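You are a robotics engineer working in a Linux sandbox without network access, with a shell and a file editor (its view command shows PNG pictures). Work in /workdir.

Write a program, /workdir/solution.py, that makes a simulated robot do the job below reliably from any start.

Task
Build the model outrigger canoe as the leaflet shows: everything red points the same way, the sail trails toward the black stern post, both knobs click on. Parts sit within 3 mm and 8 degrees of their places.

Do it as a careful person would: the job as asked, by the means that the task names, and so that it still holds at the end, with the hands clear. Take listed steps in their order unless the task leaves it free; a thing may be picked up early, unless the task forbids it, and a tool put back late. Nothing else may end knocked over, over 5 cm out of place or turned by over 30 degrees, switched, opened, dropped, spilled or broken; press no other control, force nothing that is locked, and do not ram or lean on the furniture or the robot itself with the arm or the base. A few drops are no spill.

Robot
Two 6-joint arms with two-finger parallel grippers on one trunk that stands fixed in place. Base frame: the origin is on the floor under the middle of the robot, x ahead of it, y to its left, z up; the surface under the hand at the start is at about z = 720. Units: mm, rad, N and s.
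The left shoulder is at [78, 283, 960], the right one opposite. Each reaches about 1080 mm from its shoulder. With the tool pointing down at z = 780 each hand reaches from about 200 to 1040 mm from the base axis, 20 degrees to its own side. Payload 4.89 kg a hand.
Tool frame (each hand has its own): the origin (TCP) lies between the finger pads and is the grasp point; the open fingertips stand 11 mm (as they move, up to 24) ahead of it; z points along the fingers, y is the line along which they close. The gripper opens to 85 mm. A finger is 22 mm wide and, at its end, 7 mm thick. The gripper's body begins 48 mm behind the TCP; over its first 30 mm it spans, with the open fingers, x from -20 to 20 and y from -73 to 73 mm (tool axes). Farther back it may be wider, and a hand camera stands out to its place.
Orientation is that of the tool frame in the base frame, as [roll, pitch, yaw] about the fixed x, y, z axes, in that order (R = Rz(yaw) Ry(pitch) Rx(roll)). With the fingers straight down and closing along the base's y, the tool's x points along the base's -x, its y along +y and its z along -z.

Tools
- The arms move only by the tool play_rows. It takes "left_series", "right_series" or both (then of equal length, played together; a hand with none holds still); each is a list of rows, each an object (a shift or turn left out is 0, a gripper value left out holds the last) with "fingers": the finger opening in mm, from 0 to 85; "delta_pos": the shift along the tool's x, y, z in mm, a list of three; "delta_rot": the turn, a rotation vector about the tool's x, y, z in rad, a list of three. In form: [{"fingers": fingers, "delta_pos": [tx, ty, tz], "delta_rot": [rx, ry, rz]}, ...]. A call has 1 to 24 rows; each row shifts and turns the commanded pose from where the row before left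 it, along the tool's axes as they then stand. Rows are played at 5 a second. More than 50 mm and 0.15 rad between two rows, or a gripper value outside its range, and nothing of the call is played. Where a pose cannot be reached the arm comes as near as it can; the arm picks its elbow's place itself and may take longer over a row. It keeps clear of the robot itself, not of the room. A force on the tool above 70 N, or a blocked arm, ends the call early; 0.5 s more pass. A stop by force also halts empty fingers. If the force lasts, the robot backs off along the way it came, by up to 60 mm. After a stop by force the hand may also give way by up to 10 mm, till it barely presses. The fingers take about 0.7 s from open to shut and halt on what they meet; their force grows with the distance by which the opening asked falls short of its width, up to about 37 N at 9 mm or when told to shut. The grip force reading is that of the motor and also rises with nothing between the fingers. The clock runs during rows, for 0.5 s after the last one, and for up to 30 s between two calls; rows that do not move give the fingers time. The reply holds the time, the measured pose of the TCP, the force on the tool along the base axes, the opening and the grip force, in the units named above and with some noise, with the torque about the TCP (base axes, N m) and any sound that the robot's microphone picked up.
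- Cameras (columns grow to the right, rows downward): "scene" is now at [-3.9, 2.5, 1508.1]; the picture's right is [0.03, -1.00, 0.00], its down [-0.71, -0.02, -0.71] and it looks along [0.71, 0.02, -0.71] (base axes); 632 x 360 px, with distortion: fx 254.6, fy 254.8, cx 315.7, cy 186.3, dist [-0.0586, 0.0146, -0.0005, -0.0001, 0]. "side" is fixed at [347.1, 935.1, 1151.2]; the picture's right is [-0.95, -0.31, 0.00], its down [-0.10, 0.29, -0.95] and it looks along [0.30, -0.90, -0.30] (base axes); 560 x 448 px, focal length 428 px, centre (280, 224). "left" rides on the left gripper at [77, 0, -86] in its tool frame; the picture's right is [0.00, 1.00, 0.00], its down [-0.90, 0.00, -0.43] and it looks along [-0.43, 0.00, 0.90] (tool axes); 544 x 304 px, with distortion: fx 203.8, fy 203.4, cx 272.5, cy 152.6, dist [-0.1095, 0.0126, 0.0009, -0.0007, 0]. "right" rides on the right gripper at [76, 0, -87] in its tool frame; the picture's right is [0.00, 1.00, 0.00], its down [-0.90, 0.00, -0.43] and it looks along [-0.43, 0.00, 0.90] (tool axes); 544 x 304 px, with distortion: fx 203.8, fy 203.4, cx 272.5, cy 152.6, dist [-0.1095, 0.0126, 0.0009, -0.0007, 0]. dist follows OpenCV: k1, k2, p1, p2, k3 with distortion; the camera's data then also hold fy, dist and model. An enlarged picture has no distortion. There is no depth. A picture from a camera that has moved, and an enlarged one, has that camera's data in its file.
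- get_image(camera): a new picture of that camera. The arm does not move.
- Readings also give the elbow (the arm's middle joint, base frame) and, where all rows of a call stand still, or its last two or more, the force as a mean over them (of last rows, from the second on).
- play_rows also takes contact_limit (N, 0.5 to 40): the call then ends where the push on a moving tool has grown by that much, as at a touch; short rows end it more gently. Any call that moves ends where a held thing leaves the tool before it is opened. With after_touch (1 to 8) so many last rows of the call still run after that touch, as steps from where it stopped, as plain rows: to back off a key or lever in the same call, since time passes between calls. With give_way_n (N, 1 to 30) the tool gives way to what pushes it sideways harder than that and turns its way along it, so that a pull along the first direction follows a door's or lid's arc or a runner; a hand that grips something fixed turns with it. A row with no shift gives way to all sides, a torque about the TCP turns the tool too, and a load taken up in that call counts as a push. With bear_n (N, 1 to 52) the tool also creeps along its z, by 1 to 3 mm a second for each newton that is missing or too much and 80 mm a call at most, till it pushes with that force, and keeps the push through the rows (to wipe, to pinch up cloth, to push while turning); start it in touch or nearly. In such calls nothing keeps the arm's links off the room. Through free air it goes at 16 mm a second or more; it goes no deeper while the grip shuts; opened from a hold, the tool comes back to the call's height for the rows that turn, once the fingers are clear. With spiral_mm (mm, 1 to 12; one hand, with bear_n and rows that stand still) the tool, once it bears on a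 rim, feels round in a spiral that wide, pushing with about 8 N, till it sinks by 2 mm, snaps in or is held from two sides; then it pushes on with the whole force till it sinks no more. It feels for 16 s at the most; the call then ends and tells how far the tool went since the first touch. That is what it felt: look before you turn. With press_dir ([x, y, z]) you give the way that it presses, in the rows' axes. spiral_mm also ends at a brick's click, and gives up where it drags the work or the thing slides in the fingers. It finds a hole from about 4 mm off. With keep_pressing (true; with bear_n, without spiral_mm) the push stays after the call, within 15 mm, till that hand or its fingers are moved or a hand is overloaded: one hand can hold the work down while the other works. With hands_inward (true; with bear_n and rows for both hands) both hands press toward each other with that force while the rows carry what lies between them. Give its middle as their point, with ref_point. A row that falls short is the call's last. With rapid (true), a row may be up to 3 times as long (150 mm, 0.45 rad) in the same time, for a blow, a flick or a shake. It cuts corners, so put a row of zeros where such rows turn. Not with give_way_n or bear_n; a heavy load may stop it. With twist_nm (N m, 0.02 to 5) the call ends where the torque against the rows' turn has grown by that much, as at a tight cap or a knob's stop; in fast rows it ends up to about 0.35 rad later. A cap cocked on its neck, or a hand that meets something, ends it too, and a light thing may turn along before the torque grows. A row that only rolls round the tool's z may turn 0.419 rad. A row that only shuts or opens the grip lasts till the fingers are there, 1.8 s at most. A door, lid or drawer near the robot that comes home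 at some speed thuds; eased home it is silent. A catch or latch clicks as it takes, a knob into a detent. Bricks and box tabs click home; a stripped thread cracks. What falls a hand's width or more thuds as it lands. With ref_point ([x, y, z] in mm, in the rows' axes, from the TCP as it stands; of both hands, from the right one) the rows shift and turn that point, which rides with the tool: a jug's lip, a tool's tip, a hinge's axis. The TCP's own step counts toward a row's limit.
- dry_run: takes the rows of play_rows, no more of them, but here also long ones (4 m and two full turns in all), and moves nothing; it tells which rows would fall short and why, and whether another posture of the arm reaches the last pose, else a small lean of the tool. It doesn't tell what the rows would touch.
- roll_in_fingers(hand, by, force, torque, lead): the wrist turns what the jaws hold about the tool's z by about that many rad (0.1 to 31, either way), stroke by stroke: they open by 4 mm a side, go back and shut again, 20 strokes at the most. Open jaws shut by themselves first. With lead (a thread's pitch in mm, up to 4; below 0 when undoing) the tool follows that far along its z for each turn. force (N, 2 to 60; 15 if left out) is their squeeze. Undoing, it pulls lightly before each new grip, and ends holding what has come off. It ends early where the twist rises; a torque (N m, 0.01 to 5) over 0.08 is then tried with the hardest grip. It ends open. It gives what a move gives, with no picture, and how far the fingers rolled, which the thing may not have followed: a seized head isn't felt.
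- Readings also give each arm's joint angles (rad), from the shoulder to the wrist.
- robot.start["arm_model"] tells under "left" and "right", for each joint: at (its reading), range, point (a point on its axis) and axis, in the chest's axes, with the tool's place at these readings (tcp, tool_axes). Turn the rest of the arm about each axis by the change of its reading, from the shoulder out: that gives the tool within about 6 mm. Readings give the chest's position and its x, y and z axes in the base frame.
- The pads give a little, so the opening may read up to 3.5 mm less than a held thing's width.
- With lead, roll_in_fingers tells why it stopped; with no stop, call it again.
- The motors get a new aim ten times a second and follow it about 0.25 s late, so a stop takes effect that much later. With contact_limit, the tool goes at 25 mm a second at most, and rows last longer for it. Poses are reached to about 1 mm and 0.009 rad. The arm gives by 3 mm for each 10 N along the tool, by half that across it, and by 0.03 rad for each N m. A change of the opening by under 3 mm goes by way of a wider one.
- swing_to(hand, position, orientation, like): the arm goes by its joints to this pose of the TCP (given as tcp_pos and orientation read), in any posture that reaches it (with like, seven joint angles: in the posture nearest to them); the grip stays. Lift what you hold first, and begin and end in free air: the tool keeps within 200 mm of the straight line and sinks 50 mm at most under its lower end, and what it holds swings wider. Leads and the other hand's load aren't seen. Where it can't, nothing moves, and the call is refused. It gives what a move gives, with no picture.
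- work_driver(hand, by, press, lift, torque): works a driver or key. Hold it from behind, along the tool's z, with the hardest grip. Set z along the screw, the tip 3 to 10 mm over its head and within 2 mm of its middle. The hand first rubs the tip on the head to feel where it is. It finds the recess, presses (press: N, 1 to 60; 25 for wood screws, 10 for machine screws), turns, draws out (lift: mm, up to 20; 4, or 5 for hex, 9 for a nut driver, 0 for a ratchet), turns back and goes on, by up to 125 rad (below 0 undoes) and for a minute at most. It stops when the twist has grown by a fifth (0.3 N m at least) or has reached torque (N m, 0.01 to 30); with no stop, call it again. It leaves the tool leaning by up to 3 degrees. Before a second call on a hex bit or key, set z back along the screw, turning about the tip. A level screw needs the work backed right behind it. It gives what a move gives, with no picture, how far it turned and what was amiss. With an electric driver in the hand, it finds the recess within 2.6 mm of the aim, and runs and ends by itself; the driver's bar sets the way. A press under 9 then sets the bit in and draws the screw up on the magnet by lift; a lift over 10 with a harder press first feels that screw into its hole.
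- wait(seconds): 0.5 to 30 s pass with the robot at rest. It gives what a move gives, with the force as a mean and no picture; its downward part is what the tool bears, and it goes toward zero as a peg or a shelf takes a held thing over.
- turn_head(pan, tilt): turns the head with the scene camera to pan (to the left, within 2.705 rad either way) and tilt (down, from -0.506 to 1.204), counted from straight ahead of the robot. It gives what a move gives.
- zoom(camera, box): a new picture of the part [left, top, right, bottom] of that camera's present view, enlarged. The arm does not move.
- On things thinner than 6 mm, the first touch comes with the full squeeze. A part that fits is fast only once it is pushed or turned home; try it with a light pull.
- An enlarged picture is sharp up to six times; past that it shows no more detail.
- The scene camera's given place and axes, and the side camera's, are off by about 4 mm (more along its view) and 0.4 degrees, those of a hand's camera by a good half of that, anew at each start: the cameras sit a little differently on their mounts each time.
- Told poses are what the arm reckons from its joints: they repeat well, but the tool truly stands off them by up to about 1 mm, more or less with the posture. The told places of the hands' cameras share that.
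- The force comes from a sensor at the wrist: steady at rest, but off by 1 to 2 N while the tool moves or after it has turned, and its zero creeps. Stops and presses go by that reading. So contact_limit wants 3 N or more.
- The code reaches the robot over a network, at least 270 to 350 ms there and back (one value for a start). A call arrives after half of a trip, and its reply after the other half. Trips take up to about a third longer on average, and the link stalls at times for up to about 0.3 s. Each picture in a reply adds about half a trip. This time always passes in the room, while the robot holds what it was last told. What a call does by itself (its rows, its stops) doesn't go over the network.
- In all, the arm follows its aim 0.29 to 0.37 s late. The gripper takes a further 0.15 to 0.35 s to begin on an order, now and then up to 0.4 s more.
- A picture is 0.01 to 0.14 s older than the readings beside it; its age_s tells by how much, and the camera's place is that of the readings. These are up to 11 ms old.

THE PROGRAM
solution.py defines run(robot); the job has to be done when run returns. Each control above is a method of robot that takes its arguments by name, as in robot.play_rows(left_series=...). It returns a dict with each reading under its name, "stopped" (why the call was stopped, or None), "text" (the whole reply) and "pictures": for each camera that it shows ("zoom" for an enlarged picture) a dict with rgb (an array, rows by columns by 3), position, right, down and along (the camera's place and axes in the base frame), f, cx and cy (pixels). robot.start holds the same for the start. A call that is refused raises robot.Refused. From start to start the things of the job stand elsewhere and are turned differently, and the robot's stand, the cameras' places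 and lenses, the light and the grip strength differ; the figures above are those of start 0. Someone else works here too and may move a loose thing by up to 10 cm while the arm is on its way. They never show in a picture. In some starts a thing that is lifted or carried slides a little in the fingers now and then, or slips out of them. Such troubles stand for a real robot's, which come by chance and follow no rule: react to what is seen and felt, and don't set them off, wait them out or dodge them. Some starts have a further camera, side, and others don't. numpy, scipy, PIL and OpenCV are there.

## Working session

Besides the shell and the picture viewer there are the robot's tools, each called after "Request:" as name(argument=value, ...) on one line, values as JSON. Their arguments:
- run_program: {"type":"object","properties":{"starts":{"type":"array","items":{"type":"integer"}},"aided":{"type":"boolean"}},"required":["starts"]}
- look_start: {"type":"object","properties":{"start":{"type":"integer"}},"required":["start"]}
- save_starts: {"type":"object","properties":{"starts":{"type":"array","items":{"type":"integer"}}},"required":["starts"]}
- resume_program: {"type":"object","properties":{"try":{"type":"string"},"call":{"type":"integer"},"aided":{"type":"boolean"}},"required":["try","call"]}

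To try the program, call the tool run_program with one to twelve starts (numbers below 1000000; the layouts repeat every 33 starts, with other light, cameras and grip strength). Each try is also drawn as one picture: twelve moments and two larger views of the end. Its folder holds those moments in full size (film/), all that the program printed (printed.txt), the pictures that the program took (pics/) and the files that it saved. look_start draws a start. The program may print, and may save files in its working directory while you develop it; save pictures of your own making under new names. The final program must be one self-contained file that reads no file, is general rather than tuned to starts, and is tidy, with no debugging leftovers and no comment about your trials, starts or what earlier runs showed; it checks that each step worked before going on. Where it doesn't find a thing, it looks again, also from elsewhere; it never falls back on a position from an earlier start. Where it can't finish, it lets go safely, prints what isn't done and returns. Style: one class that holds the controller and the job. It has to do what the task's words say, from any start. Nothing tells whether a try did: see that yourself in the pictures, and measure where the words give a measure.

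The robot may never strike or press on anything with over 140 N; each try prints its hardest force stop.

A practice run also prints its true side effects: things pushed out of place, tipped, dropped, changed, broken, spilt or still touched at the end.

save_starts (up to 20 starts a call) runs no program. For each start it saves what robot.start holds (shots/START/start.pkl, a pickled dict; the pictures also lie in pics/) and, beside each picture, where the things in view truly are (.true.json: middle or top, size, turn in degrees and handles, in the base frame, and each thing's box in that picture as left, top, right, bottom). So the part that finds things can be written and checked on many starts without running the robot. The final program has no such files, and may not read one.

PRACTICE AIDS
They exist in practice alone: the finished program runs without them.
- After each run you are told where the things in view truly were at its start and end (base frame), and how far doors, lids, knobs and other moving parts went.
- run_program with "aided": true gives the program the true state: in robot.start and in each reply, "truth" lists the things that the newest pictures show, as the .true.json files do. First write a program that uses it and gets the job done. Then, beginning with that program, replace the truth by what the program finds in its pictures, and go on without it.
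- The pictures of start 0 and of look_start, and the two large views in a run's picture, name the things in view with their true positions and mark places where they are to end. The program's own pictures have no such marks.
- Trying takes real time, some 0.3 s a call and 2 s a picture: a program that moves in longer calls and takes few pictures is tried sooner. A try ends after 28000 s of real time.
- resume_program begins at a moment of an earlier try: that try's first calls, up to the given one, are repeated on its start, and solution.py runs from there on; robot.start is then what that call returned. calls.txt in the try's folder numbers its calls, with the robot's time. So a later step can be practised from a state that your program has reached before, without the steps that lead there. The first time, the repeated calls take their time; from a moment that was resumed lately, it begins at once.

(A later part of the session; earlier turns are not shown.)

```bash
cd /workdir && ls && ls dev src && wc -l src/*.py && cat src/00_head.py
```

```text
data
dev
pics
runs
shots
solution.py
src
start0
dev:
base0.py
build.py
dbg.py
ed.py
geo.py
kin0.py
lay.py
mont.py
off.py
plan_test.py
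rect.py
see.py
t_fine.py
t_job.py
t_survey.py

src:
00_head.py
10_robot.py
20_vision.py
21_find.py
30_job.py
  437 src/00_head.py
  167 src/10_robot.py
  161 src/20_vision.py
  368 src/21_find.py
  313 src/30_job.py
 1446 total
"""Builds the model outrigger canoe with two arms, in the order of the leaflet.

Colour proposes where the parts lie; fitting the edges of their shapes to the pictures confirms
and measures them. A planner picks grips that reach and keep clear of everything seen, and sets
a part down or hands it over where one grip will not do. Each part is measured in the fingers,
lined up over its pegs or hole, lowered by feel and looked at afterwards.

Units are mm, rad and N. A pose is a 4 x 4 matrix, in the base frame unless said otherwise.
"""

from functools import lru_cache
from itertools import combinations_with_replacement, product
from types import SimpleNamespace

import cv2
import numpy as np
from numpy.linalg import inv, norm
from scipy import ndimage
from scipy.sparse.csgraph import dijkstra
from scipy.spatial import ConvexHull
from scipy.spatial.distance import cdist
from scipy.spatial.transform import Rotation

X, Y, Z = np.eye(3)
SIDE = {"left": 1, "right": -1}
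OTHER = {"left": "right", "right": "left"}


# ---------------------------------------------------------------- geometry

def unit(vector):
    return vector / np.maximum(norm(vector, axis=-1, keepdims=True), 1e-9)


def frame(shift=(0, 0, 0), turn=(0, 0, 0)):
    pose = np.eye(4)
    pose[:3, :3] = cv2.Rodrigues(np.array(turn, float))[0]
    pose[:3, 3] = shift
    return pose


def axes_frame(origin, y, z):
    """The pose with this z axis whose y axis comes nearest to y."""
    pose = frame(origin)
    x = unit(np.cross(y, z))
    pose[:3, :3] = np.c_[x, np.cross(unit(z), x), unit(z)]
    return pose


def apply(pose, points):
    return np.asarray(points, float) @ pose[:3, :3].T + pose[:3, 3]


def turn_of(pose):
    return Rotation.from_matrix(pose[:3, :3]).as_rotvec()


def spins(count):
    return [frame(turn=Z * 2 * np.pi * k / count) for k in range(count)]


def solid(colour, points):
    """A convex piece of a shape, with its face planes and its edges."""
    points = np.array(points, float)
    hull = ConvexHull(points)
    planes, face = np.unique(hull.equations.round(5), axis=0, return_inverse=True)
    face = face.ravel()
    links = np.array([(corners[k - 1], corners[k - 2], face[i], face[near[k]])
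                      for i, (corners, near) in enumerate(zip(hull.simplices, hull.neighbors))
                      for k in range(3) if face[i] < face[near[k]]])
    bend = (planes[links[:, 2], :3] * planes[links[:, 3], :3]).sum(1)
    return SimpleNamespace(colour=colour, points=points[hull.vertices], planes=planes,
                           edges=points[links[:, :2]], faces=links[:, 2:], sharp=bend < 0.55,
                           low=points.min(0), high=points.max(0))


def box(colour, xs, ys, zs):
    return solid(colour, list(product(xs, ys, zs)))


def plate(colour, outline, ys):
    return solid(colour, [(x, y, z) for x, z in outline for y in ys])


def lathe(colour, profile, x=0, y=0):
    angles = np.arange(20) * np.pi / 10
    return solid(colour, [(x + r * np.cos(a), y + r * np.sin(a), z)
                          for r, z in profile for a in angles])


def peg(x, y, z, radius, height):
    shoulder = z + height - np.sign(height) * 0.75 * radius
    return lathe(PALE, [(radius, z), (radius, shoulder), (0.6 * radius, z + height)], x, y)


def hole(x, y, zs, radius):
    return lathe(BLACK, [(radius, zs[0] - 0.03), (radius, zs[1] + 0.03)], x, y)


def recess(xs, ys, z):
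    return box(BLACK, xs, ys, (z - 3, z + 0.03))


def boat(colour, deck, stations):
    """A hull, the same fore and aft, from (x, half beam, keel height) at its stations."""
    return solid(colour, [(fore * x, side * beam * share, keel + (deck - keel) * level)
                          for x, beam, keel in stations for fore in (1, -1) for side in (1, -1)
                          for share, level in ((1, 1), (0.97, 0.5), (0.7, 0))])


def spar(start, end, radius):
    across = np.cross(unit(np.array([end[0] - start[0], 0.0, end[1] - start[1]])), Y)
    return solid(BROWN, [np.array([x, 0, z]) + radius * (across * np.cos(a) + Y * np.sin(a))
                         for x, z in (start, end) for a in np.arange(12) * np.pi / 6])


def tenon(colour):
    return solid(colour, [*product((-8, 8), (-3, 3), (0, -10.6)),
                          *product((-6.9, 6.9), (-1.9, 1.9), [-12])])


def corners_of(shape):
    return np.concatenate([piece.points for piece in shape])


def middle_of(shape):
    corners = corners_of(shape)
    return (corners.min(0) + corners.max(0)) / 2


def fingertip(width):
    """How far the fingertips stand ahead of the TCP at this opening."""
    return np.sqrt(57.5 ** 2 - (width / 2 - 5.6) ** 2) - 33.0


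@lru_cache(maxsize=None)
def finger_shape(width):
    """The two pads, followed by a generous outline of the links that carry them."""
    tip, half = fingertip(width), width / 2
    arc = [(side * (6 + 5 * np.cos(a)), tip - 5 + 5 * np.sin(a))
           for a in np.linspace(0, np.pi / 2, 6) for side in (1, -1)]
    outline = arc + [(11, tip - 37), (-11, tip - 37)]
    shape = [plate(PAD, outline, (side * (half + 0.1), side * (half + 6.7))) for side in (1, -1)]
    for side in (1, -1):
        links = [(half, tip - 36), (half + 33, tip - 42), (72, -80), (4, -80), (half, tip - 50)]
        shape += [box(UNSEEN, (-8, 8), (side * (half + 6), side * (half + 16)), (tip - 40, tip - 14)),
                  solid(UNSEEN, [(x, side * y, z) for y, z in links for x in (-21, 21)])]
    return shape + [box(UNSEEN, (-21, 21), (-40, 40), (-80, -47))]


# ---------------------------------------------------------------- the kit

TABLE, PALE, RED, BROWN, DARK, BLACK, PAD, PAPER, UNSEEN = range(9)
# Lightness, yellowness and redness of each of these, counted from the table's.
TINT = np.array([(0, 0, 0), (0.2, 0.38, 0.13), (-0.7, 0.6, 1.4), (-1.2, 0.5, 0.55), (-1.3, -0.12, 0.1),
                 (-2.4, -0.1, 0), (-1.6, -0.15, 0), (0.1, -0.1, 0), (0, 0, 0)])

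# The canoe's frame: x toward the bow, y away from the float, z up from the table.
DECK, CHOCK, FLOAT_Y, BOOM_X, SLOT_X, MAST_X, SEAT_X = 68, 24, -115, 70, 150, 26, -26
MAST_FOOT, SAIL_FOOT = 37, 112
HULL = [
    boat(BROWN, DECK, [(0, 26, 21), (60, 25.1, 21), (120, 19.9, 23), (164, 11.1, 33), (190, 3.5, 50)]),
    box(DARK, (-125, 125), (-145, 45), (0, 12)),
    solid(RED, [(x, y, z) for x, y in ((125.5, -16), (125.5, 16), (137.5, 0)) for z in (DECK - 1, DECK + 0.1)]),
    recess((-59, 11), (-19, 19), DECK), recess((41, 59), (-19, 19), DECK),
    hole(MAST_X, 0, (DECK - 3, DECK), 5.25),
    *[piece for end in (1, -1) for piece in (
        recess((end * 83, end * 121), (-12, 12), DECK),
        recess((end * SLOT_X - 8.3, end * SLOT_X + 8.3), (-3.3, 3.3), DECK),
        box(DARK, (end * BOOM_X - 8, end * BOOM_X + 8), (FLOAT_Y - 11, FLOAT_Y + 11), (9, CHOCK)),
        peg(end * BOOM_X, 0, DECK, 3, 21), peg(end * BOOM_X, FLOAT_Y, CHOCK, 3, 8),
        peg(SEAT_X, end * 22.5, DECK, 2, 11))]]
BLOCK = [box(DARK, (-65, 65), (-135, 135), (0, 22)), recess((-38.5, -21.5), (-8.6, -1.4), 22),
         hole(-35, -110, (19, 22), 3.7), hole(35, -110, (19, 22), 3.7),
         hole(0, -60, (19, 22), 5.6), peg(40, 110, 22, 4.6, 30)]
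IN_BLOCK = [("mast", (0, -60, 5)), ("stern post", (30, 50, 22)), ("sail", (40, 110, 22)),
            ("prow board", (-30, -5, 22)), ("strut", (-35, -110, 33)), ("strut", (35, -110, 33))]
LEAN = frame(turn=X * -0.474)
LEAFLET = [plate(PAPER, [(-210, 0), (210, 0), (210, 2), (-210, 2)], (3, 193)),
           *[solid(colour, apply(LEAN, list(product(*spans)))) for colour, *spans in (
               (PAPER, (-210, 210), (0, 3), (0, 297)), (BLACK, (92, 164), (-0.1, 2), (14, 76)),
               *[(DARK, (-201, 201), (-0.1, 2), (z - 0.5, z + 0.5)) for z in (9, 94, 179, 264)],
               *[(DARK, (x - 0.5, x + 0.5), (-0.1, 2), (94, 264)) for x in (-201, -100, 0, 100, 201)])]]
RACK = [box(BLACK, (-55, 55), (-110, 110), (0, 24))]
FIXTURES = {"hull": HULL, "block": BLOCK, "leaflet": LEAFLET, "rack": RACK}
WORK_AREA = np.array([(-478, -430), (560, 352)])
# Room that is left to the railing behind the table and to the kit that the rack belongs to.
KEEP_OUT = {"hull": [box(UNSEEN, (-900, 1400), (385, 600), (0, 450))],
            "rack": [box(UNSEEN, (-50, 170), (-105, 105), (0, 75)),
                     box(UNSEEN, (85, 180), (-140, 140), (0, 30)),
                     box(UNSEEN, (175, 800), (-140, 440), (0, 210)),
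                     box(UNSEEN, (80, 800), (150, 440), (0, 270))]}

SAIL_CURVE = [(-8, 24), (-44, 34), (-74, 70), (-86, 122), (-81, 178), (-65, 228)]
SHAPES = {
    "float": [boat(PALE, 22, [(0, 12.6, 0), (45, 12, 0), (80, 9.8, 0), (110, 6, 3), (135, 2, 11)]),
              solid(RED, [(x, y, z) for x, y in ((85, -8.8), (85, 8.8), (130, 0)) for z in (21, 22.1)]),
              hole(-90, 0, (0, 22), 3.25), hole(50, 0, (0, 22), 3.25)],
    "strut": [lathe(BROWN, [(6.7, -11), (7.5, -10), (7.5, 10), (6.7, 11)]),
              peg(0, 0, 10, 3, 13), peg(0, 0, -10, 3, -13)],
    "boom": [box(PALE, (-7, 7), (-77.5, 77.5), (-5, 5)),
             *[piece for end in (1, -1) for piece in (
                 box(BROWN, (-7.1, 7.1), (end * 35.8, end * 44.8), (-5.1, 5.1)),
                 hole(0, end * 57.5, (-5, 5), 3.4))]],
    "knob": [lathe(BROWN, [(9.5, 0), (9.5, 13.5), (7, 16), (3, 17)]), hole(0, 0, (0, 3), 3.3)],
    "seat": [box(PALE, (-15, 15), (-31, 31), (-4.5, 4.5)),
             hole(0, -22.5, (-4.5, 4.5), 2.6), hole(0, 22.5, (-4.5, 4.5), 2.6)],
    "stern post": [plate(BLACK, [(-30, 0), (14, 0), (14, 10), (-12, 30), (-36, 30)], (-6, 6)),
                   plate(BLACK, [(-36, 30), (-12, 30), (-24, 75), (-40, 75)], (-6, 6)),
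                   box(BLACK, (-44, -22), (-7, 7), (74, 86)), tenon(BLACK)],
    "prow board": [plate(RED, [(-14, 0), (36, 0), (62, 14), (62, 18), (-14, 13)], (-6, 6)),
                   lathe(RED, [(5.2, 12), (5.7, 16), (4.8, 22)]),
                   lathe(RED, [(4.8, 22), (6.3, 27), (6.3, 31), (5, 33)]), tenon(PALE)],
    "mast": [lathe(PALE, [(3.6, 0), (5, 2.5), (5, 102.5), (3.6, 105)])],
    "sail": [lathe(BROWN, [(9, 0), (9, 33), (6.5, 38.5)]), spar((0, 38), (0, 210), 3.3),
             *[spar(a, b, 2.2) for a, b in zip(SAIL_CURVE, SAIL_CURVE[1:])],
             plate(PALE, [(0, 41), *SAIL_CURVE[1:5], (0, 200)], (-0.5, 0.5))],
}


def kind_of(name, count, same, rests, floor, depth, holds):
    """A kind of part.

    same: the turns that leave it as it is; rests: the turns in which it can lie on a table;
    floor: the height on it that fingers must stay above when it is in place; depth: how far it
    slides home; holds: (closing axis, width, middle, half sizes, demerit) of faces to grip.
    """
    shape, resting = SHAPES[name], []
    for turn in rests:
        pose = frame(turn=turn) @ frame(-middle_of(shape))
        resting.append(frame(-Z * apply(pose, corners_of(shape))[:, 2].min()) @ pose)
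    return SimpleNamespace(name=name, count=count, shape=shape, same=np.array(same), rests=resting,
                           usual=1 if name in ("float", "boom", "seat", "knob") else 2,
                           floor=floor, depth=depth, holds=holds)


LEVEL, QUARTER, HALF = np.zeros(3), np.pi / 2, np.pi
EITHER_END = [spin @ frame(turn=turn) for turn in (LEVEL, X * HALF) for spin in spins(24)]
KINDS = {kind.name: kind for kind in (
    kind_of("float", 1, spins(1), [LEVEL, X * 1.5, X * -1.5, X * HALF], 0, 8,
            [(Y, width, (x, 0, 16), (11, 6), demerit) for x, width, demerit in (
                (-10, 25, 0), (-50, 24, 0.7), (40, 24, 0.7), (-85, 20, 2.5), (85, 20, 2.5))]
            + [(Z, 22, (-10, 0, 11), (11, 8), 0.5)]),
    kind_of("strut", 2, EITHER_END, [LEVEL, Y * QUARTER], -11, 12, [(Y, 15, (0, 0, 0), (2, 10), 0)]),
    kind_of("boom", 2, spins(2), [LEVEL, Y * QUARTER], -5, 21,
            [(X, 14, (0, y, 0), (11, 5), abs(y) / 40) for y in (0, -24, 24, -60, 60)]
            + [(Z, 10, (0, 0, 0), (7, 11), 0.5)]),
    kind_of("knob", 2, spins(24), [LEVEL, Y * QUARTER, X * HALF], 0, 11,
            [(Y, 19, (0, 0, 7), (2, 6.5), 0)]),
    kind_of("seat", 1, spins(2), [LEVEL, Y * QUARTER], -4.5, 11,
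            [(X, 30, (0, y, 0), (11, 4.5), abs(y) / 20) for y in (0, -19, 19)]
            + [(Y, 62, (0, 0, 0), (11, 4.5), 0.3), (Z, 9, (0, 0, 0), (15, 11), 1)]),
    kind_of("stern post", 1, spins(1), [X * QUARTER, X * -QUARTER], 0, 12,
            [(Y, 14, (-33, 0, 80), (10, 5), 0.2), (Y, 12, (-10, 0, 12), (14, 10), 0),
             (X, 22, (-33, 0, 80), (6, 5), 1)]),
    kind_of("prow board", 1, spins(1), [X * QUARTER, X * -QUARTER, Y * 0.39, (3.12, 0, -0.4)], 0, 12,
            [(Y, 12, (20, 0, 8), (11, 7), 0), (X, 76, (24, 0, 12), (6, 6), 1),
             (Z, 15.5, (23, 0, 7.7), (10, 6), 1.2)]),
    kind_of("mast", 1, [frame(Z * 52.5) @ turn @ frame(Z * -52.5) for turn in EITHER_END],
            [Y * QUARTER], 40, DECK - MAST_FOOT, [(Y, 10, (0, 0, 90), (2, 12), 0)]),
    kind_of("sail", 1, spins(1), [X * 1.6, X * -1.6], 0, MAST_FOOT + 105 - SAIL_FOOT,
            [(spin[:3, 0], 18, (0, 0, 18), (2, 14), 0) for spin in spins(24)[:12]]
            + [(Y, 6.6, (0, 0, 199), (2, 10), 2)]))}

STEPS = [("float", (20, FLOAT_Y, CHOCK)),
         *[("strut", (x, FLOAT_Y, DECK - 11)) for x in (BOOM_X, -BOOM_X)],
         *[("boom", (x, FLOAT_Y / 2, DECK + 5)) for x in (-BOOM_X, BOOM_X)],
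         *[("knob", (x, 0, DECK + 10)) for x in (-BOOM_X, BOOM_X)],
         ("seat", (SEAT_X, 0, DECK + 4.5)),
         ("prow board", (SLOT_X, 0, DECK)), ("stern post", (-SLOT_X, 0, DECK)),
         ("mast", (MAST_X, 0, MAST_FOOT)), ("sail", (MAST_X, 0, SAIL_FOOT))]


# ---------------------------------------------------------------- the arms

UPPER_ARM, FOREARM, WRIST_ASIDE, WRIST_AHEAD, TOOL_LENGTH = 425, 392, 134, 100, 242
JOINT_LOW = np.array([-1.5, -0.35, 0.2, 0.6, 0.3, -2.98])
JOINT_HIGH = np.array([1.3, 1.85, 2.7, 4.6, 2.84, 2.98])
JOINT_COST = np.array([2.2, 2.2, 1.5, 1, 1, 0.8])
ROOMY = 14      # a gap that counts as wide
BACK_OFF = 40   # how far a hand stands back from a grip, along its fingers
LIFT = 45       # how far a part is lifted before it is carried
HOVER = 30      # how far above its pegs or hole it arrives
DETOUR = 7      # how awkward it is to change grips, or to turn a part by gripping it


def arm_root(hand):
    return np.array([60.0, 420 * SIDE[hand], 960])


def arm_frames(hand, joints):
    """The tool poses for rows of joint angles, and balls (centres, radii) around the links."""
    side = SIDE[hand]
    pan, lift, elbow, pitch, lean, roll = np.atleast_2d(joints).T[:, :, None]
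    out = X * np.cos(pan) - Y * side * np.sin(pan)
    across = np.cross(Z, out)
    root = arm_root(hand) + 0 * out
    bend = root + UPPER_ARM * (out * np.sin(lift) + Z * np.cos(lift))
    cuff = bend + FOREARM * (out * np.sin(lift + elbow) + Z * np.cos(lift + elbow))
    ahead = out * np.cos(lift + elbow - pitch) - Z * np.sin(lift + elbow - pitch)
    aside = -side * across * WRIST_ASIDE
    wrist = cuff + aside + WRIST_AHEAD * ahead
    z = np.cross(across, ahead) * np.sin(lean) - side * across * np.cos(lean)
    x = side * np.cross(z, ahead) * np.sin(roll) - ahead * np.cos(roll)
    tools = np.tile(np.eye(4), (len(z), 1, 1))
    tools[:, :3] = np.stack([x, np.cross(z, x), z, wrist + TOOL_LENGTH * z], 2)
    links = [(root + aside, bend + aside, 6, 80), (bend + aside, bend, 3, 80), (bend, cuff, 10, 60),
             (cuff - 0.15 * aside, cuff + aside, 5, 56), (cuff + aside - 20 * ahead, wrist, 4, 55),
             (wrist - 20 * z, wrist + 85 * z, 4, 53)]
    centres = np.concatenate([np.linspace(a, b, count, axis=1) for a, b, count, _ in links], 1)
    return tools, centres, np.concatenate([[radius] * count for _, _, count, radius in links])


def joints_for(hand, tools):
    """The elbow-up joint angles for tool poses, and whether they lie within the joints' range."""
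    side, tools = SIDE[hand], np.reshape(tools, (-1, 4, 4))
    x, z = tools[:, :3, 0], tools[:, :3, 2]
    wrist = tools[:, :3, 3] - TOOL_LENGTH * z - arm_root(hand)
    heading = np.arctan2(wrist[:, 1], wrist[:, 0]) + side * np.arcsin(
        WRIST_ASIDE / np.maximum(norm(wrist[:, :2], axis=1), WRIST_ASIDE))
    out = np.c_[np.cos(heading), np.sin(heading), 0 * heading]
    across = np.cross(Z, out)
    ahead = unit(np.cross(z, across))
    cuff = wrist - WRIST_AHEAD * ahead
    far, high = (cuff * out).sum(1), cuff[:, 2]
    elbow = np.arccos(np.clip((far ** 2 + high ** 2 - UPPER_ARM ** 2 - FOREARM ** 2)
                              / (2 * UPPER_ARM * FOREARM), -1, 1))
    lift = np.arctan2(far, high) - np.arctan2(FOREARM * np.sin(elbow), UPPER_ARM + FOREARM * np.cos(elbow))
    joints = np.c_[-side * heading, lift, elbow,
                   lift + elbow + np.arctan2(ahead[:, 2], (ahead * out).sum(1)),
                   np.arccos(np.clip(-side * (z * across).sum(1), -1, 1)),
                   np.arctan2(side * (x * np.cross(z, ahead)).sum(1), -(x * ahead).sum(1))]
    return joints, ((joints > JOINT_LOW) & (joints < JOINT_HIGH)).all(1)


@lru_cache(maxsize=None)
def hand_balls(width):
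    """Balls (x, y, z, radius) around the gripper and its camera, with a margin, in the tool frame."""
    tip, half = fingertip(width), width / 2
    finger = [(x, half + y, tip - 0.5, 1.5) for x in (-10.5, 10.5) for y in (0.5, 6.3)]
    finger += [(x, half + 3.4, tip - back, 4.6) for x in (-7.6, 0, 7.6) for back in (3.6, 10, 17, 24, 32)]
    finger += [(0, half + 8, tip - back, 9) for back in (23, 33)]
    finger += [(x, half + y, tip - back, 12) for x in (-6, 6) for y, back in ((11, 45), (24, 51))]
    finger += [(x, (half + 21) / 2, (tip - 122) / 2, 13) for x in (-12, 12)]
    finger += [(0, half / 2 + 41, tip - 68, 16), (0, 58, -64 - half / 2, 17)]
    body = [(0, y, -68, 25) for y in (-18, 0, 18)]
    body += [(0, 0, -105, 47), (0, 0, -135, 49), (-45, 0, -100, 28), (55, 0, -112, 15), (82, 0, -98, 27)]
    return np.r_[finger, np.array(finger) * (1, -1, 1, 1), body]


@lru_cache(maxsize=None)
def part_balls(name):
    """Balls (x, y, z, radius) that cover a part."""
    balls = []
    for piece in SHAPES[name]:
        counts = np.ceil((piece.high - piece.low) / 15).astype(int)
        cell = (piece.high - piece.low) / counts
        centres = piece.low + (np.array(list(np.ndindex(*counts))) + 0.5) * cell
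        outside = (centres @ piece.planes[:, :3].T + piece.planes[:, 3]).max(1)
        balls += [(*centre, norm(cell) / 2) for centre in centres[outside < norm(cell) / 2]]
    return np.array(balls)


def carried(tools, balls):
    """Where tool-frame balls are at each of these tool poses."""
    return balls[:, :3] @ tools[:, :3, :3].transpose(0, 2, 1) + tools[:, None, :3, 3]


def gap_to_bodies(centres, radii, bodies, gaps):
    """Narrows each gap to the distance between its set of balls and the (shape, pose) bodies."""
    gaps, count = np.minimum(gaps, ROOMY), centres.shape[1]
    live = np.flatnonzero(gaps > -ROOMY)
    points, radii, owner = centres[live].reshape(-1, 3), np.tile(radii, len(live)), np.repeat(live, count)
    for shape, pose in bodies:
        corners, near = apply(pose, corners_of(shape)), np.arange(len(points))
        for axis in (2, 1, 0):
            low, high = corners[:, axis].min(), corners[:, axis].max()
            near = near[abs(points[near, axis] - (low + high) / 2) < (high - low) / 2 + radii[near] + ROOMY]
        if not len(near):
            continue
        local = apply(inv(pose), points[near])
        for piece in shape:
            rough = norm(local - np.clip(local, piece.low, piece.high), axis=1)
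            close = np.flatnonzero(rough - radii[near] < gaps[owner[near]])
            exact = (local[close] @ piece.planes[:, :3].T + piece.planes[:, 3]).max(1)
            np.minimum.at(gaps, owner[near[close]], np.maximum(rough[close], exact) - radii[near[close]])
    return gaps


def gap_to_balls(centres, radii, others, other_radii):
    gaps = (cdist(centres.reshape(-1, 3), others) - other_radii).min(1)
    return (gaps.reshape(centres.shape[:2]) - radii).min(1)


def opening_for(width):
    return min(float(width) + 10, 85.0)


@lru_cache(maxsize=None)
def grips_of(name):
    """Ways to grip a part: tool poses in its frame, widths, demerits, and which are square-on.

    For each direction of approach, the pads are placed to cover the most of the faces while
    they keep above one or two of the surfaces that the part may lie or be mounted on.
    """
    kind, grips = KINDS[name], {}
    floors = np.array([rest[2] for rest in kind.rests] + [(0, 0, 1, -kind.floor)])
    shifts = np.array(list(product(np.arange(-12, 12.1, 1.5), np.arange(-6, 14.1, 0.5))))
    for number, (axis, width, middle, (half_a, half_b), demerit) in enumerate(kind.holds):
        a, b = (X, Y) if axis[2] else (np.cross(Z, axis), Z)
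        face = np.array([u * half_a * a + v * half_b * b for u, v in product(np.linspace(-1, 1, 9), repeat=2)])
        options = []
        for degrees in range(0, 360, 10):
            ahead = a * np.sin(np.radians(degrees)) - b * np.cos(np.radians(degrees))
            aside = np.cross(axis, ahead)
            behind = shifts[:, 1:] - face @ ahead
            inside = np.clip(np.minimum(11 - abs(face @ aside - shifts[:, :1]), behind) / 2 + 0.5, 0, 1)
            cover = (inside * np.clip((22 - behind) / 4, -1, 1)).mean(1) - 0.002 * abs(shifts).sum(1)
            tips = middle + shifts[:, :1] * aside + shifts[:, 1:] * ahead
            sweep = 11 * abs(floors[:, :3] @ aside) + (opening_for(width) / 2 + 7) * abs(floors[:, :3] @ axis)
            above = (tips @ floors[:, :3].T + floors[:, 3] - sweep > 1.7) & (floors[:, :3] @ ahead < -0.1)
            above = np.c_[above, np.full(len(tips), degrees % 90 == 0)]
            for i, j in combinations_with_replacement(range(above.shape[1]), 2):
                allowed = cover * (above[:, i] & above[:, j])
                options.append((allowed.max(), degrees, allowed.argmax(), tips[allowed.argmax()], ahead))
        for (cover, degrees, index, tip, ahead), flip in product(options, (1, -1)):
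            if cover > 0.14:
                pose = axes_frame(tip - fingertip(width) * ahead, flip * axis, ahead)
                grips[number, degrees, index, flip] = (
                    pose, width, demerit + 4 * (1 - cover) ** 2, degrees % 30 == 0)
    poses, widths, demerits, plain = map(np.array, zip(*grips.values()))
    free = np.ones(len(poses), bool)
    for width, back in product(set(widths), (0, 12, 25)):
        rows, balls = widths == width, hand_balls(opening_for(width))
        free[rows] &= gap_to_bodies(carried(poses[rows] @ frame(-Z * back), balls), balls[:, 3],
                                    [(kind.shape, np.eye(4))], np.ones(rows.sum())) > 0
    return SimpleNamespace(poses=poses[free], widths=widths[free], demerits=demerits[free], plain=plain[free])
```

```bash
cd /workdir && cat src/10_robot.py src/20_vision.py
```

```text
class CanoeBuilder:
    """Controls the robot and does the job. A step that goes wrong raises RuntimeError."""

    def __init__(self, robot):
        self.robot, self.state = robot, robot.start
        self.random = np.random.default_rng(0)
        self.lenses = dict(robot.start["pictures"])
        self.aim = {hand: self.tool(hand) for hand in SIDE}
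        self.mount = {hand: inv(self.tool(hand)) @ self.told_pose(self.lenses[hand]) for hand in SIDE}
        self.trim = np.eye(4)   # how the head's camera stands off its told place
        self.table = 720.0
        self.fixtures = {}      # name: pose
        self.loose = []         # parts seen lying about: kind, pose, belief
        self.built = {}         # number of the step: part
        self.held = None        # hand, kind, grip (the tool's pose in the part's frame), width

    # ------------------------------------------------------------ moving

    def tool(self, hand):
        turn = Rotation.from_euler("xyz", self.state[hand + "_orientation"])
        return frame(self.state[hand + "_tcp_pos"], turn.as_rotvec())

    def joints(self, hand):
        return np.delete(self.state[hand + "_joint angles"], 2)

    def opening(self, hand):
        return float(self.state[hand + "_grip_width"])

    def play(self, hand, rows, **options):
        """Plays rows; False if the robot stopped them."""
        for first in range(0, len(rows), 24):
            self.state = self.robot.play_rows(**{hand + "_series": rows[first:first + 24]}, **options)
            if self.state["stopped"]:
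                self.aim[hand] = self.tool(hand)
                return False
        return True

    def follow(self, hand, poses, **options):
        rows = []
        for pose in poses:
            step = inv(self.aim[hand]) @ pose
            rows.append({"delta_pos": step[:3, 3].tolist(), "delta_rot": turn_of(step).tolist()})
            self.aim[hand] = pose
        return self.play(hand, rows, **options)

    def line(self, start, goal, stride):
        step = inv(start) @ goal
        count = int(max(norm(step[:3, 3]) / stride, norm(turn_of(step)) / 0.14)) + 1
        return [start @ frame(step[:3, 3] * share, turn_of(step) * share)
                for share in np.arange(1, count + 1) / count]

    def glide(self, hand, goal, stride=15):
        """Moves straight through free air and comes to rest."""
        if not self.follow(hand, self.line(self.aim[hand], goal, stride) + [goal]):
            raise RuntimeError(f"the {hand} hand was {self.state['stopped']}")

    def feel(self, hand, goal, stride, limit):
        """Moves straight until something pushes back; tells whether it did."""
        return not self.follow(hand, self.line(self.aim[hand], goal, stride), contact_limit=limit)

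    def set_fingers(self, hand, width):
        self.play(hand, [{"fingers": float(width)}, {}])

    def bodies(self, without=None):
        parts = [part for part in (*self.loose, *self.built.values()) if part is not without]
        return ([(FIXTURES[name], pose) for name, pose in self.fixtures.items() if name != without]
                + [(part.kind.shape, part.pose) for part in parts])

    def keep_out(self):
        return [(KEEP_OUT[name], pose) for name, pose in self.fixtures.items() if name in KEEP_OUT]

    def arm_balls(self, hand, joints, balls):
        tools, centres, radii = arm_frames(hand, joints)
        return np.concatenate([centres, carried(tools, balls)], 1), np.r_[radii, balls[:, 3]]

    def load_balls(self, hand):
        """Balls around the gripper as it is now and around what it holds."""
        balls = hand_balls(round(self.opening(hand)))
        if self.held and self.held.hand == hand:
            load = part_balls(self.held.kind.name)
            return np.r_[balls, np.c_[apply(inv(self.held.grip), load[:, :3]), load[:, 3]]]
        return balls

    def room(self, hand, joints, balls, without=None):
        """The gap between the arm, in each of these postures, and the things on the table."""
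        centres, radii = self.arm_balls(hand, joints, balls)
        over_table = (centres[..., 2] - radii).min(1) - self.table - 36
        return gap_to_bodies(centres, radii, self.bodies(without) + self.keep_out(), over_table)

    def find_path(self, hand, goal):
        """Postures that lead from the present one to the goal without touching anything."""
        start, balls = joints_for(hand, self.aim[hand])[0][0], self.load_balls(hand)
        other, other_radii = self.arm_balls(OTHER[hand], self.joints(OTHER[hand]), self.load_balls(OTHER[hand]))

        def gaps(joints):
            apart = gap_to_balls(*self.arm_balls(hand, joints, balls), other[0], other_radii)
            return np.minimum(self.room(hand, joints, balls), apart - 10)

        ends = np.array([start, goal])
        end_gaps = gaps(ends)

        def free(joints):
            away = cdist(joints * JOINT_COST, ends * JOINT_COST)
            return gaps(joints) > np.minimum((end_gaps + 30 * away).min(1), ROOMY) - 1.5

        def between(a, b):
            return np.linspace(a, b, int(norm((b - a) * JOINT_COST) / 0.04) + 2)

        if free(between(start, goal)).all():
            return ends
        for scatter, count in ((0.25, 40), (0.5, 80), (0.9, 120)):
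            share = np.clip(self.random.uniform(-0.6, 1.6, (count, 1)), 0, 1)
            nodes = start + share * (goal - start) + (
                self.random.normal(size=(count, 6)) * self.random.uniform(0, scatter, (count, 1)) / JOINT_COST)
            nodes[:, 1] -= self.random.uniform(0, 0.2 + scatter / 2, count)
            nodes = np.clip(nodes, JOINT_LOW, JOINT_HIGH)
            nodes = np.r_[ends, nodes[free(nodes)]]
            lengths, cleared = cdist(nodes * JOINT_COST, nodes * JOINT_COST) + 0.1, set()
            for _ in range(150):
                previous = dijkstra(lengths, indices=1, return_predecessors=True)[1]
                path = [0]
                while previous[path[-1]] >= 0:
                    path.append(previous[path[-1]])
                if len(path) == 1:
                    break
                for a, b in zip(path, path[1:]):
                    if (a, b) not in cleared and not free(between(nodes[a], nodes[b])).all():
                        lengths[a, b] = lengths[b, a] = np.inf
                        break
                    cleared.add((a, b))
                else:
                    return nodes[path]
        raise RuntimeError(f"no free way for the {hand} arm")

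    def travel(self, hand, goal):
        """Takes the hand to a pose by a free way and lets it come to rest."""
        joints, reachable = joints_for(hand, goal)
        if not reachable[0]:
            raise RuntimeError(f"the {hand} arm does not reach")
        path, poses = self.find_path(hand, joints[0]), [self.aim[hand]]
        for a, b in zip(path, path[1:]):
            fine = np.linspace(0, 1, 60)
            tools = arm_frames(hand, a + fine[:, None] * (b - a))[0]
            turns = Rotation.from_matrix(tools[:, :3, :3])
            effort = np.r_[0, np.cumsum(np.maximum(norm(np.diff(tools[:, :3, 3], axis=0), axis=1) / 44,
                                                   (turns[:-1].inv() * turns[1:]).magnitude() / 0.135))]
            pace = np.r_[0.4, np.ones(int(effort[-1] + 0.2)), 0.4]
            shares = np.interp(np.cumsum(pace) / pace.sum() * effort[-1], effort, fine)
            for pose in arm_frames(hand, a + shares[:, None] * (b - a))[0]:
                poses += self.line(poses[-1], pose, 49)
        if not self.follow(hand, poses[1:] + [goal]):
            raise RuntimeError(f"the {hand} hand was {self.state['stopped']}")
        miss = inv(goal) @ self.tool(hand)
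        if norm(miss[:3, 3]) > 4 or norm(turn_of(miss)) > 0.04:
            self.aim[hand] = self.tool(hand)
            raise RuntimeError(f"the {hand} hand fell short")

    def park(self, hand):
        """Takes the hand out to its side, clear of the work and of the head's view."""
        side = SIDE[hand]
        rest = axes_frame((500, 600 * side, self.table + 270), (-0.4 * side, 1, 0), -Z)
        if norm(self.aim[hand][:3, 3] - rest[:3, 3]) > 20:
            joints = joints_for(hand, rest)[0]
            joints[0, 5] = np.clip(self.joints(hand)[5], -2, 2)
            self.travel(hand, arm_frames(hand, joints)[0][0])

    # ------------------------------------------------------------ pictures

    @staticmethod
    def make_view(picture, pose, blinds=()):
        """A picture as lightness, yellowness and redness, with its camera and what hides it."""
        level = cv2.GaussianBlur(picture["rgb"].astype(np.float32), (0, 0), 0.7) / 255
        red, green, blue = cv2.split(np.log((level + 0.06) / (1.2 - level)))
        tint = cv2.merge([(red + green + blue) / 3, (red + green) / 2 - blue, red - green])
        return SimpleNamespace(level=level, tint=tint, pose=pose, f=picture["f"], votes=None, known=None,
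                               centre=np.array([picture["cx"], picture["cy"]]) - 0.5,
                               size=np.array(tint.shape[1::-1]), blinds=list(blinds))

    @staticmethod
    def project(view, points):
        local = (points - view.pose[:3, 3]) @ view.pose[:3, :3]
        return local[..., :2] / np.maximum(local[..., 2:], 1) * view.f + view.centre

    @staticmethod
    def rays(view, pixels):
        local = np.c_[(pixels - view.centre) / view.f, np.ones(len(pixels))]
        return unit(local @ view.pose[:3, :3].T)

    def on_level(self, view, pixels, height):
        eye, rays = view.pose[:3, 3], self.rays(view, np.atleast_2d(pixels))
        return eye + rays * (height - eye[2]) / np.minimum(rays[:, 2:], -0.01)

    def trace(self, view, pixels, bodies):
        """Distance, colour and normal of what these pixels should show of (shape, pose) bodies."""
        rays = self.rays(view, pixels)
        depth, colour = np.full(len(rays), 1e5), np.full(len(rays), TABLE)
        normal = np.tile(Z, (len(rays), 1))
        for shape, pose in bodies:
            eye, local = apply(inv(pose), view.pose[:3, 3]), rays @ pose[:3, :3]
            for piece in shape:
                drawn = self.project(view, apply(pose, piece.points))
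                near = np.flatnonzero(((pixels > drawn.min(0)) & (pixels < drawn.max(0))).all(1))
                if not len(near):
                    continue
                slope = local[near] @ piece.planes[:, :3].T + 1e-12
                reach = -(piece.planes[:, :3] @ eye + piece.planes[:, 3] + 0.005) / slope
                entries = np.where(slope < 0, reach, 0)
                entry = entries.max(1)
                hit = (entry < np.where(slope > 0, reach, 1e9).min(1)) & (entry < depth[near])
                depth[near[hit]], colour[near[hit]] = entry[hit], piece.colour
                normal[near[hit]] = piece.planes[entries[hit].argmax(1), :3] @ pose[:3, :3].T
        return depth, colour, normal

    def outline(self, view, shape, pose, others):
        """Points along the shape's edges that this view should show, with the colours beside."""
        eye = np.r_[apply(inv(pose), view.pose[:3, 3]), 1]
        edges = []
        for piece in shape:
            first, second = (piece.planes @ eye > 0)[piece.faces].T
            edges.append(piece.edges[(first != second) | (first & piece.sharp)])
        edges = apply(pose, np.concatenate(edges))
        along = np.diff(self.project(view, edges), axis=1)[:, 0]
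        lengths = np.minimum(norm(along, axis=1), 1500) + 1e-6
        ends = np.cumsum(lengths)
        ticks = np.arange(0.5, ends[-1], np.clip(ends[-1] / 300, 1, 3))
        edge = np.searchsorted(ends, ticks)
        share = ((ends[edge] - ticks) / lengths[edge])[:, None]
        points = edges[edge, 0] * share + edges[edge, 1] * (1 - share)
        pixels = self.project(view, points)
        keep = np.flatnonzero(((pixels > 4) & (pixels < view.size - 5)).all(1))
        keep = keep[::len(keep) // 900 + 1]
        points, pixels, across = points[keep], pixels[keep], unit(along[edge[keep]][:, ::-1] * (1, -1))
        probes = np.concatenate([pixels, pixels - across, pixels + across])
        depth, colour, normal = (np.split(found, 3) for found in self.trace(
            view, probes, [(shape, pose), *others, *view.blinds]))
        crease = ((normal[1] * normal[2]).sum(1) < 0.6) | (abs(depth[1] - depth[2]) > 8)
        keep = ((depth[0] > norm(points - view.pose[:3, 3], axis=1) - 0.4)
                & ((colour[1] != colour[2]) | crease) & (colour[1] != UNSEEN) & (colour[2] != UNSEEN))
        return points[keep], pixels[keep], across[keep], colour[1][keep], colour[2][keep]

    def edge_evidence(self, view, shape, pose, others, pivot, reach):
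        """For each edge point: how it moves with the pose, and where across it edges are seen.

        The offsets run from -reach to reach pixels, in half pixels.
        """
        points, pixels, across, before, after = self.outline(view, shape, pose, others)
        if not len(points):
            return None
        offsets = np.arange(-2 * reach - 6, 2 * reach + 7) / 2
        line = pixels[:, None] + offsets[:, None] * across[:, None]
        sideways = 1.2 * across[:, None, ::-1] * (1, -1)

        def sample(image, shift):
            return cv2.remap(image, (line + shift).astype(np.float32), None, cv2.INTER_LINEAR,
                             borderMode=cv2.BORDER_REPLICATE)

        strips = [sample(view.level, shift) for shift in (-sideways, 0, sideways)]
        level = sum(strips) / 3
        slope = norm(ndimage.gaussian_filter1d(level, 1.2, axis=1, order=1), axis=2) * 2
        skew = norm(strips[2] - strips[0], axis=2) / 2.4
        left, mid, right = slope[:, 5:-7], slope[:, 6:-6], slope[:, 7:-5]
        strength = np.tanh(slope / (0.012 + 0.03 * level.mean(2))) * slope ** 2 / (
            slope ** 2 + 2 * skew ** 2 + 1e-9)
        tint = sample(view.tint, 0)
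        expected = (TINT[after] - TINT[before]) * (0.3, 1, 1)
        step = (tint[:, 10:-2] - tint[:, 2:-10]) * (0.3, 1, 1)
        agreement = np.einsum("nkc,nc->nk", step, expected) / (
            (expected ** 2).sum(1, keepdims=True) + 0.1)
        peaks = ((mid >= left) & (mid > right)) * strength[:, 6:-6] * np.clip(0.5 + 1.5 * agreement, 0, 1)
        places = offsets[6:-6] + np.clip((right - left) / (2 * mid - left - right + 1e-9), -1, 1) / 4
        arms = points - pivot[:3, 3]
        motions = [*pivot[:3, :3].T, *(np.cross(axis, arms) for axis in pivot[:3, :3].T)]
        lever = np.stack([((self.project(view, points + 1e-3 * motion) - pixels) * across).sum(1) * 1e3
                          for motion in motions], 1)
        return lever, peaks, places, np.where(before == after, 0.5, 1.0)

    def best_shift(self, lever, peaks, spread):
        """The change of pose, within about twice the spread, that lays most points on edges."""
        rows = np.arange(0, len(peaks), len(peaks) // 350 + 1)
        lever, peaks = lever[rows] * spread, peaks[rows]
        middle, index = peaks.shape[1] // 2, np.arange(len(rows))
        width = 2 * np.sqrt((lever ** 2).sum(1).mean())
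        leaders, scale = np.zeros((1, 6)), 1.2
        while scale == 1.2 or scale * width > 1.2:
            blur = max(scale * width / 7, 1.5)
            field = ndimage.gaussian_filter1d(
                ndimage.maximum_filter1d(peaks, 2 * int(blur) + 1, axis=1), blur / 1.5, axis=1)
            field[:, [0, -1]] = 0
            tries = leaders[self.random.integers(len(leaders), size=2500)]
            tries = np.r_[leaders, tries + scale * self.random.normal(size=tries.shape)]
            cells = np.clip(np.rint(2 * tries @ lever.T).astype(int) + middle, 0, 2 * middle)
            merit = field[index, cells].mean(1) - 0.004 * (tries ** 2).sum(1)
            leaders, scale = tries[np.argsort(-merit)[:12]], scale * 0.35
        return leaders[0] * spread

    def fit(self, views, shape, pose, spread, others=(), pivot=None):
        """Moves the pose until the shape's edges lie on those in the views.

        spread holds the pose's uncertainty along and about the pivot's axes. The result gives
        the pose, the share of the edge points that were found and how many were looked for.
        """
        spread = np.array(spread, float)
        pivot = frame(apply(pose, middle_of(shape))) if pivot is None else pivot
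        radius = norm(apply(pose, corners_of(shape)) - pivot[:3, 3], axis=1).mean()
        scale = max(view.f / norm(view.pose[:3, 3] - apply(pose, middle_of(shape))) for view in views)
        play = 2.5 * scale * np.hypot(spread[:3].max(), spread[3:].max() * radius)
        change, found = np.zeros(6), SimpleNamespace(pose=pose, support=0.0, count=0)
        for share in (1, 0.25, 0) if play > 16 else (1, 0):
            reach = int(np.clip(play * share, 4, 110))
            evidence = [self.edge_evidence(view, shape, found.pose, others, pivot @ frame(change[:3]), reach)
                        for view in views]
            if not any(evidence):
                return SimpleNamespace(pose=pose, support=0.0, count=0)
            lever, peaks, places, worth = map(np.concatenate, zip(*filter(None, evidence)))
            step = self.best_shift(lever, peaks, spread * share) if share else np.zeros(6)
            index = np.arange(len(lever))
            for slack in (1.6, 1.2, 1.0, 1.0):
                nearness = peaks * np.exp(-0.5 * ((places - (lever @ step)[:, None]) / slack) ** 2)
                nearest = nearness.argmax(1)
                trust = nearness[index, nearest] * worth * min(1, 100 / len(lever)) * 4
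                step = np.linalg.solve(lever.T * trust @ lever + np.diag(spread ** -2),
                                       lever.T * trust @ places[index, nearest] - change / spread ** 2)
            change += step
            found = SimpleNamespace(pose=pivot @ frame(change[:3], change[3:]) @ inv(pivot) @ pose,
                                    support=nearness.max(1).sum() / worth.sum(), count=len(lever))
        return found
```

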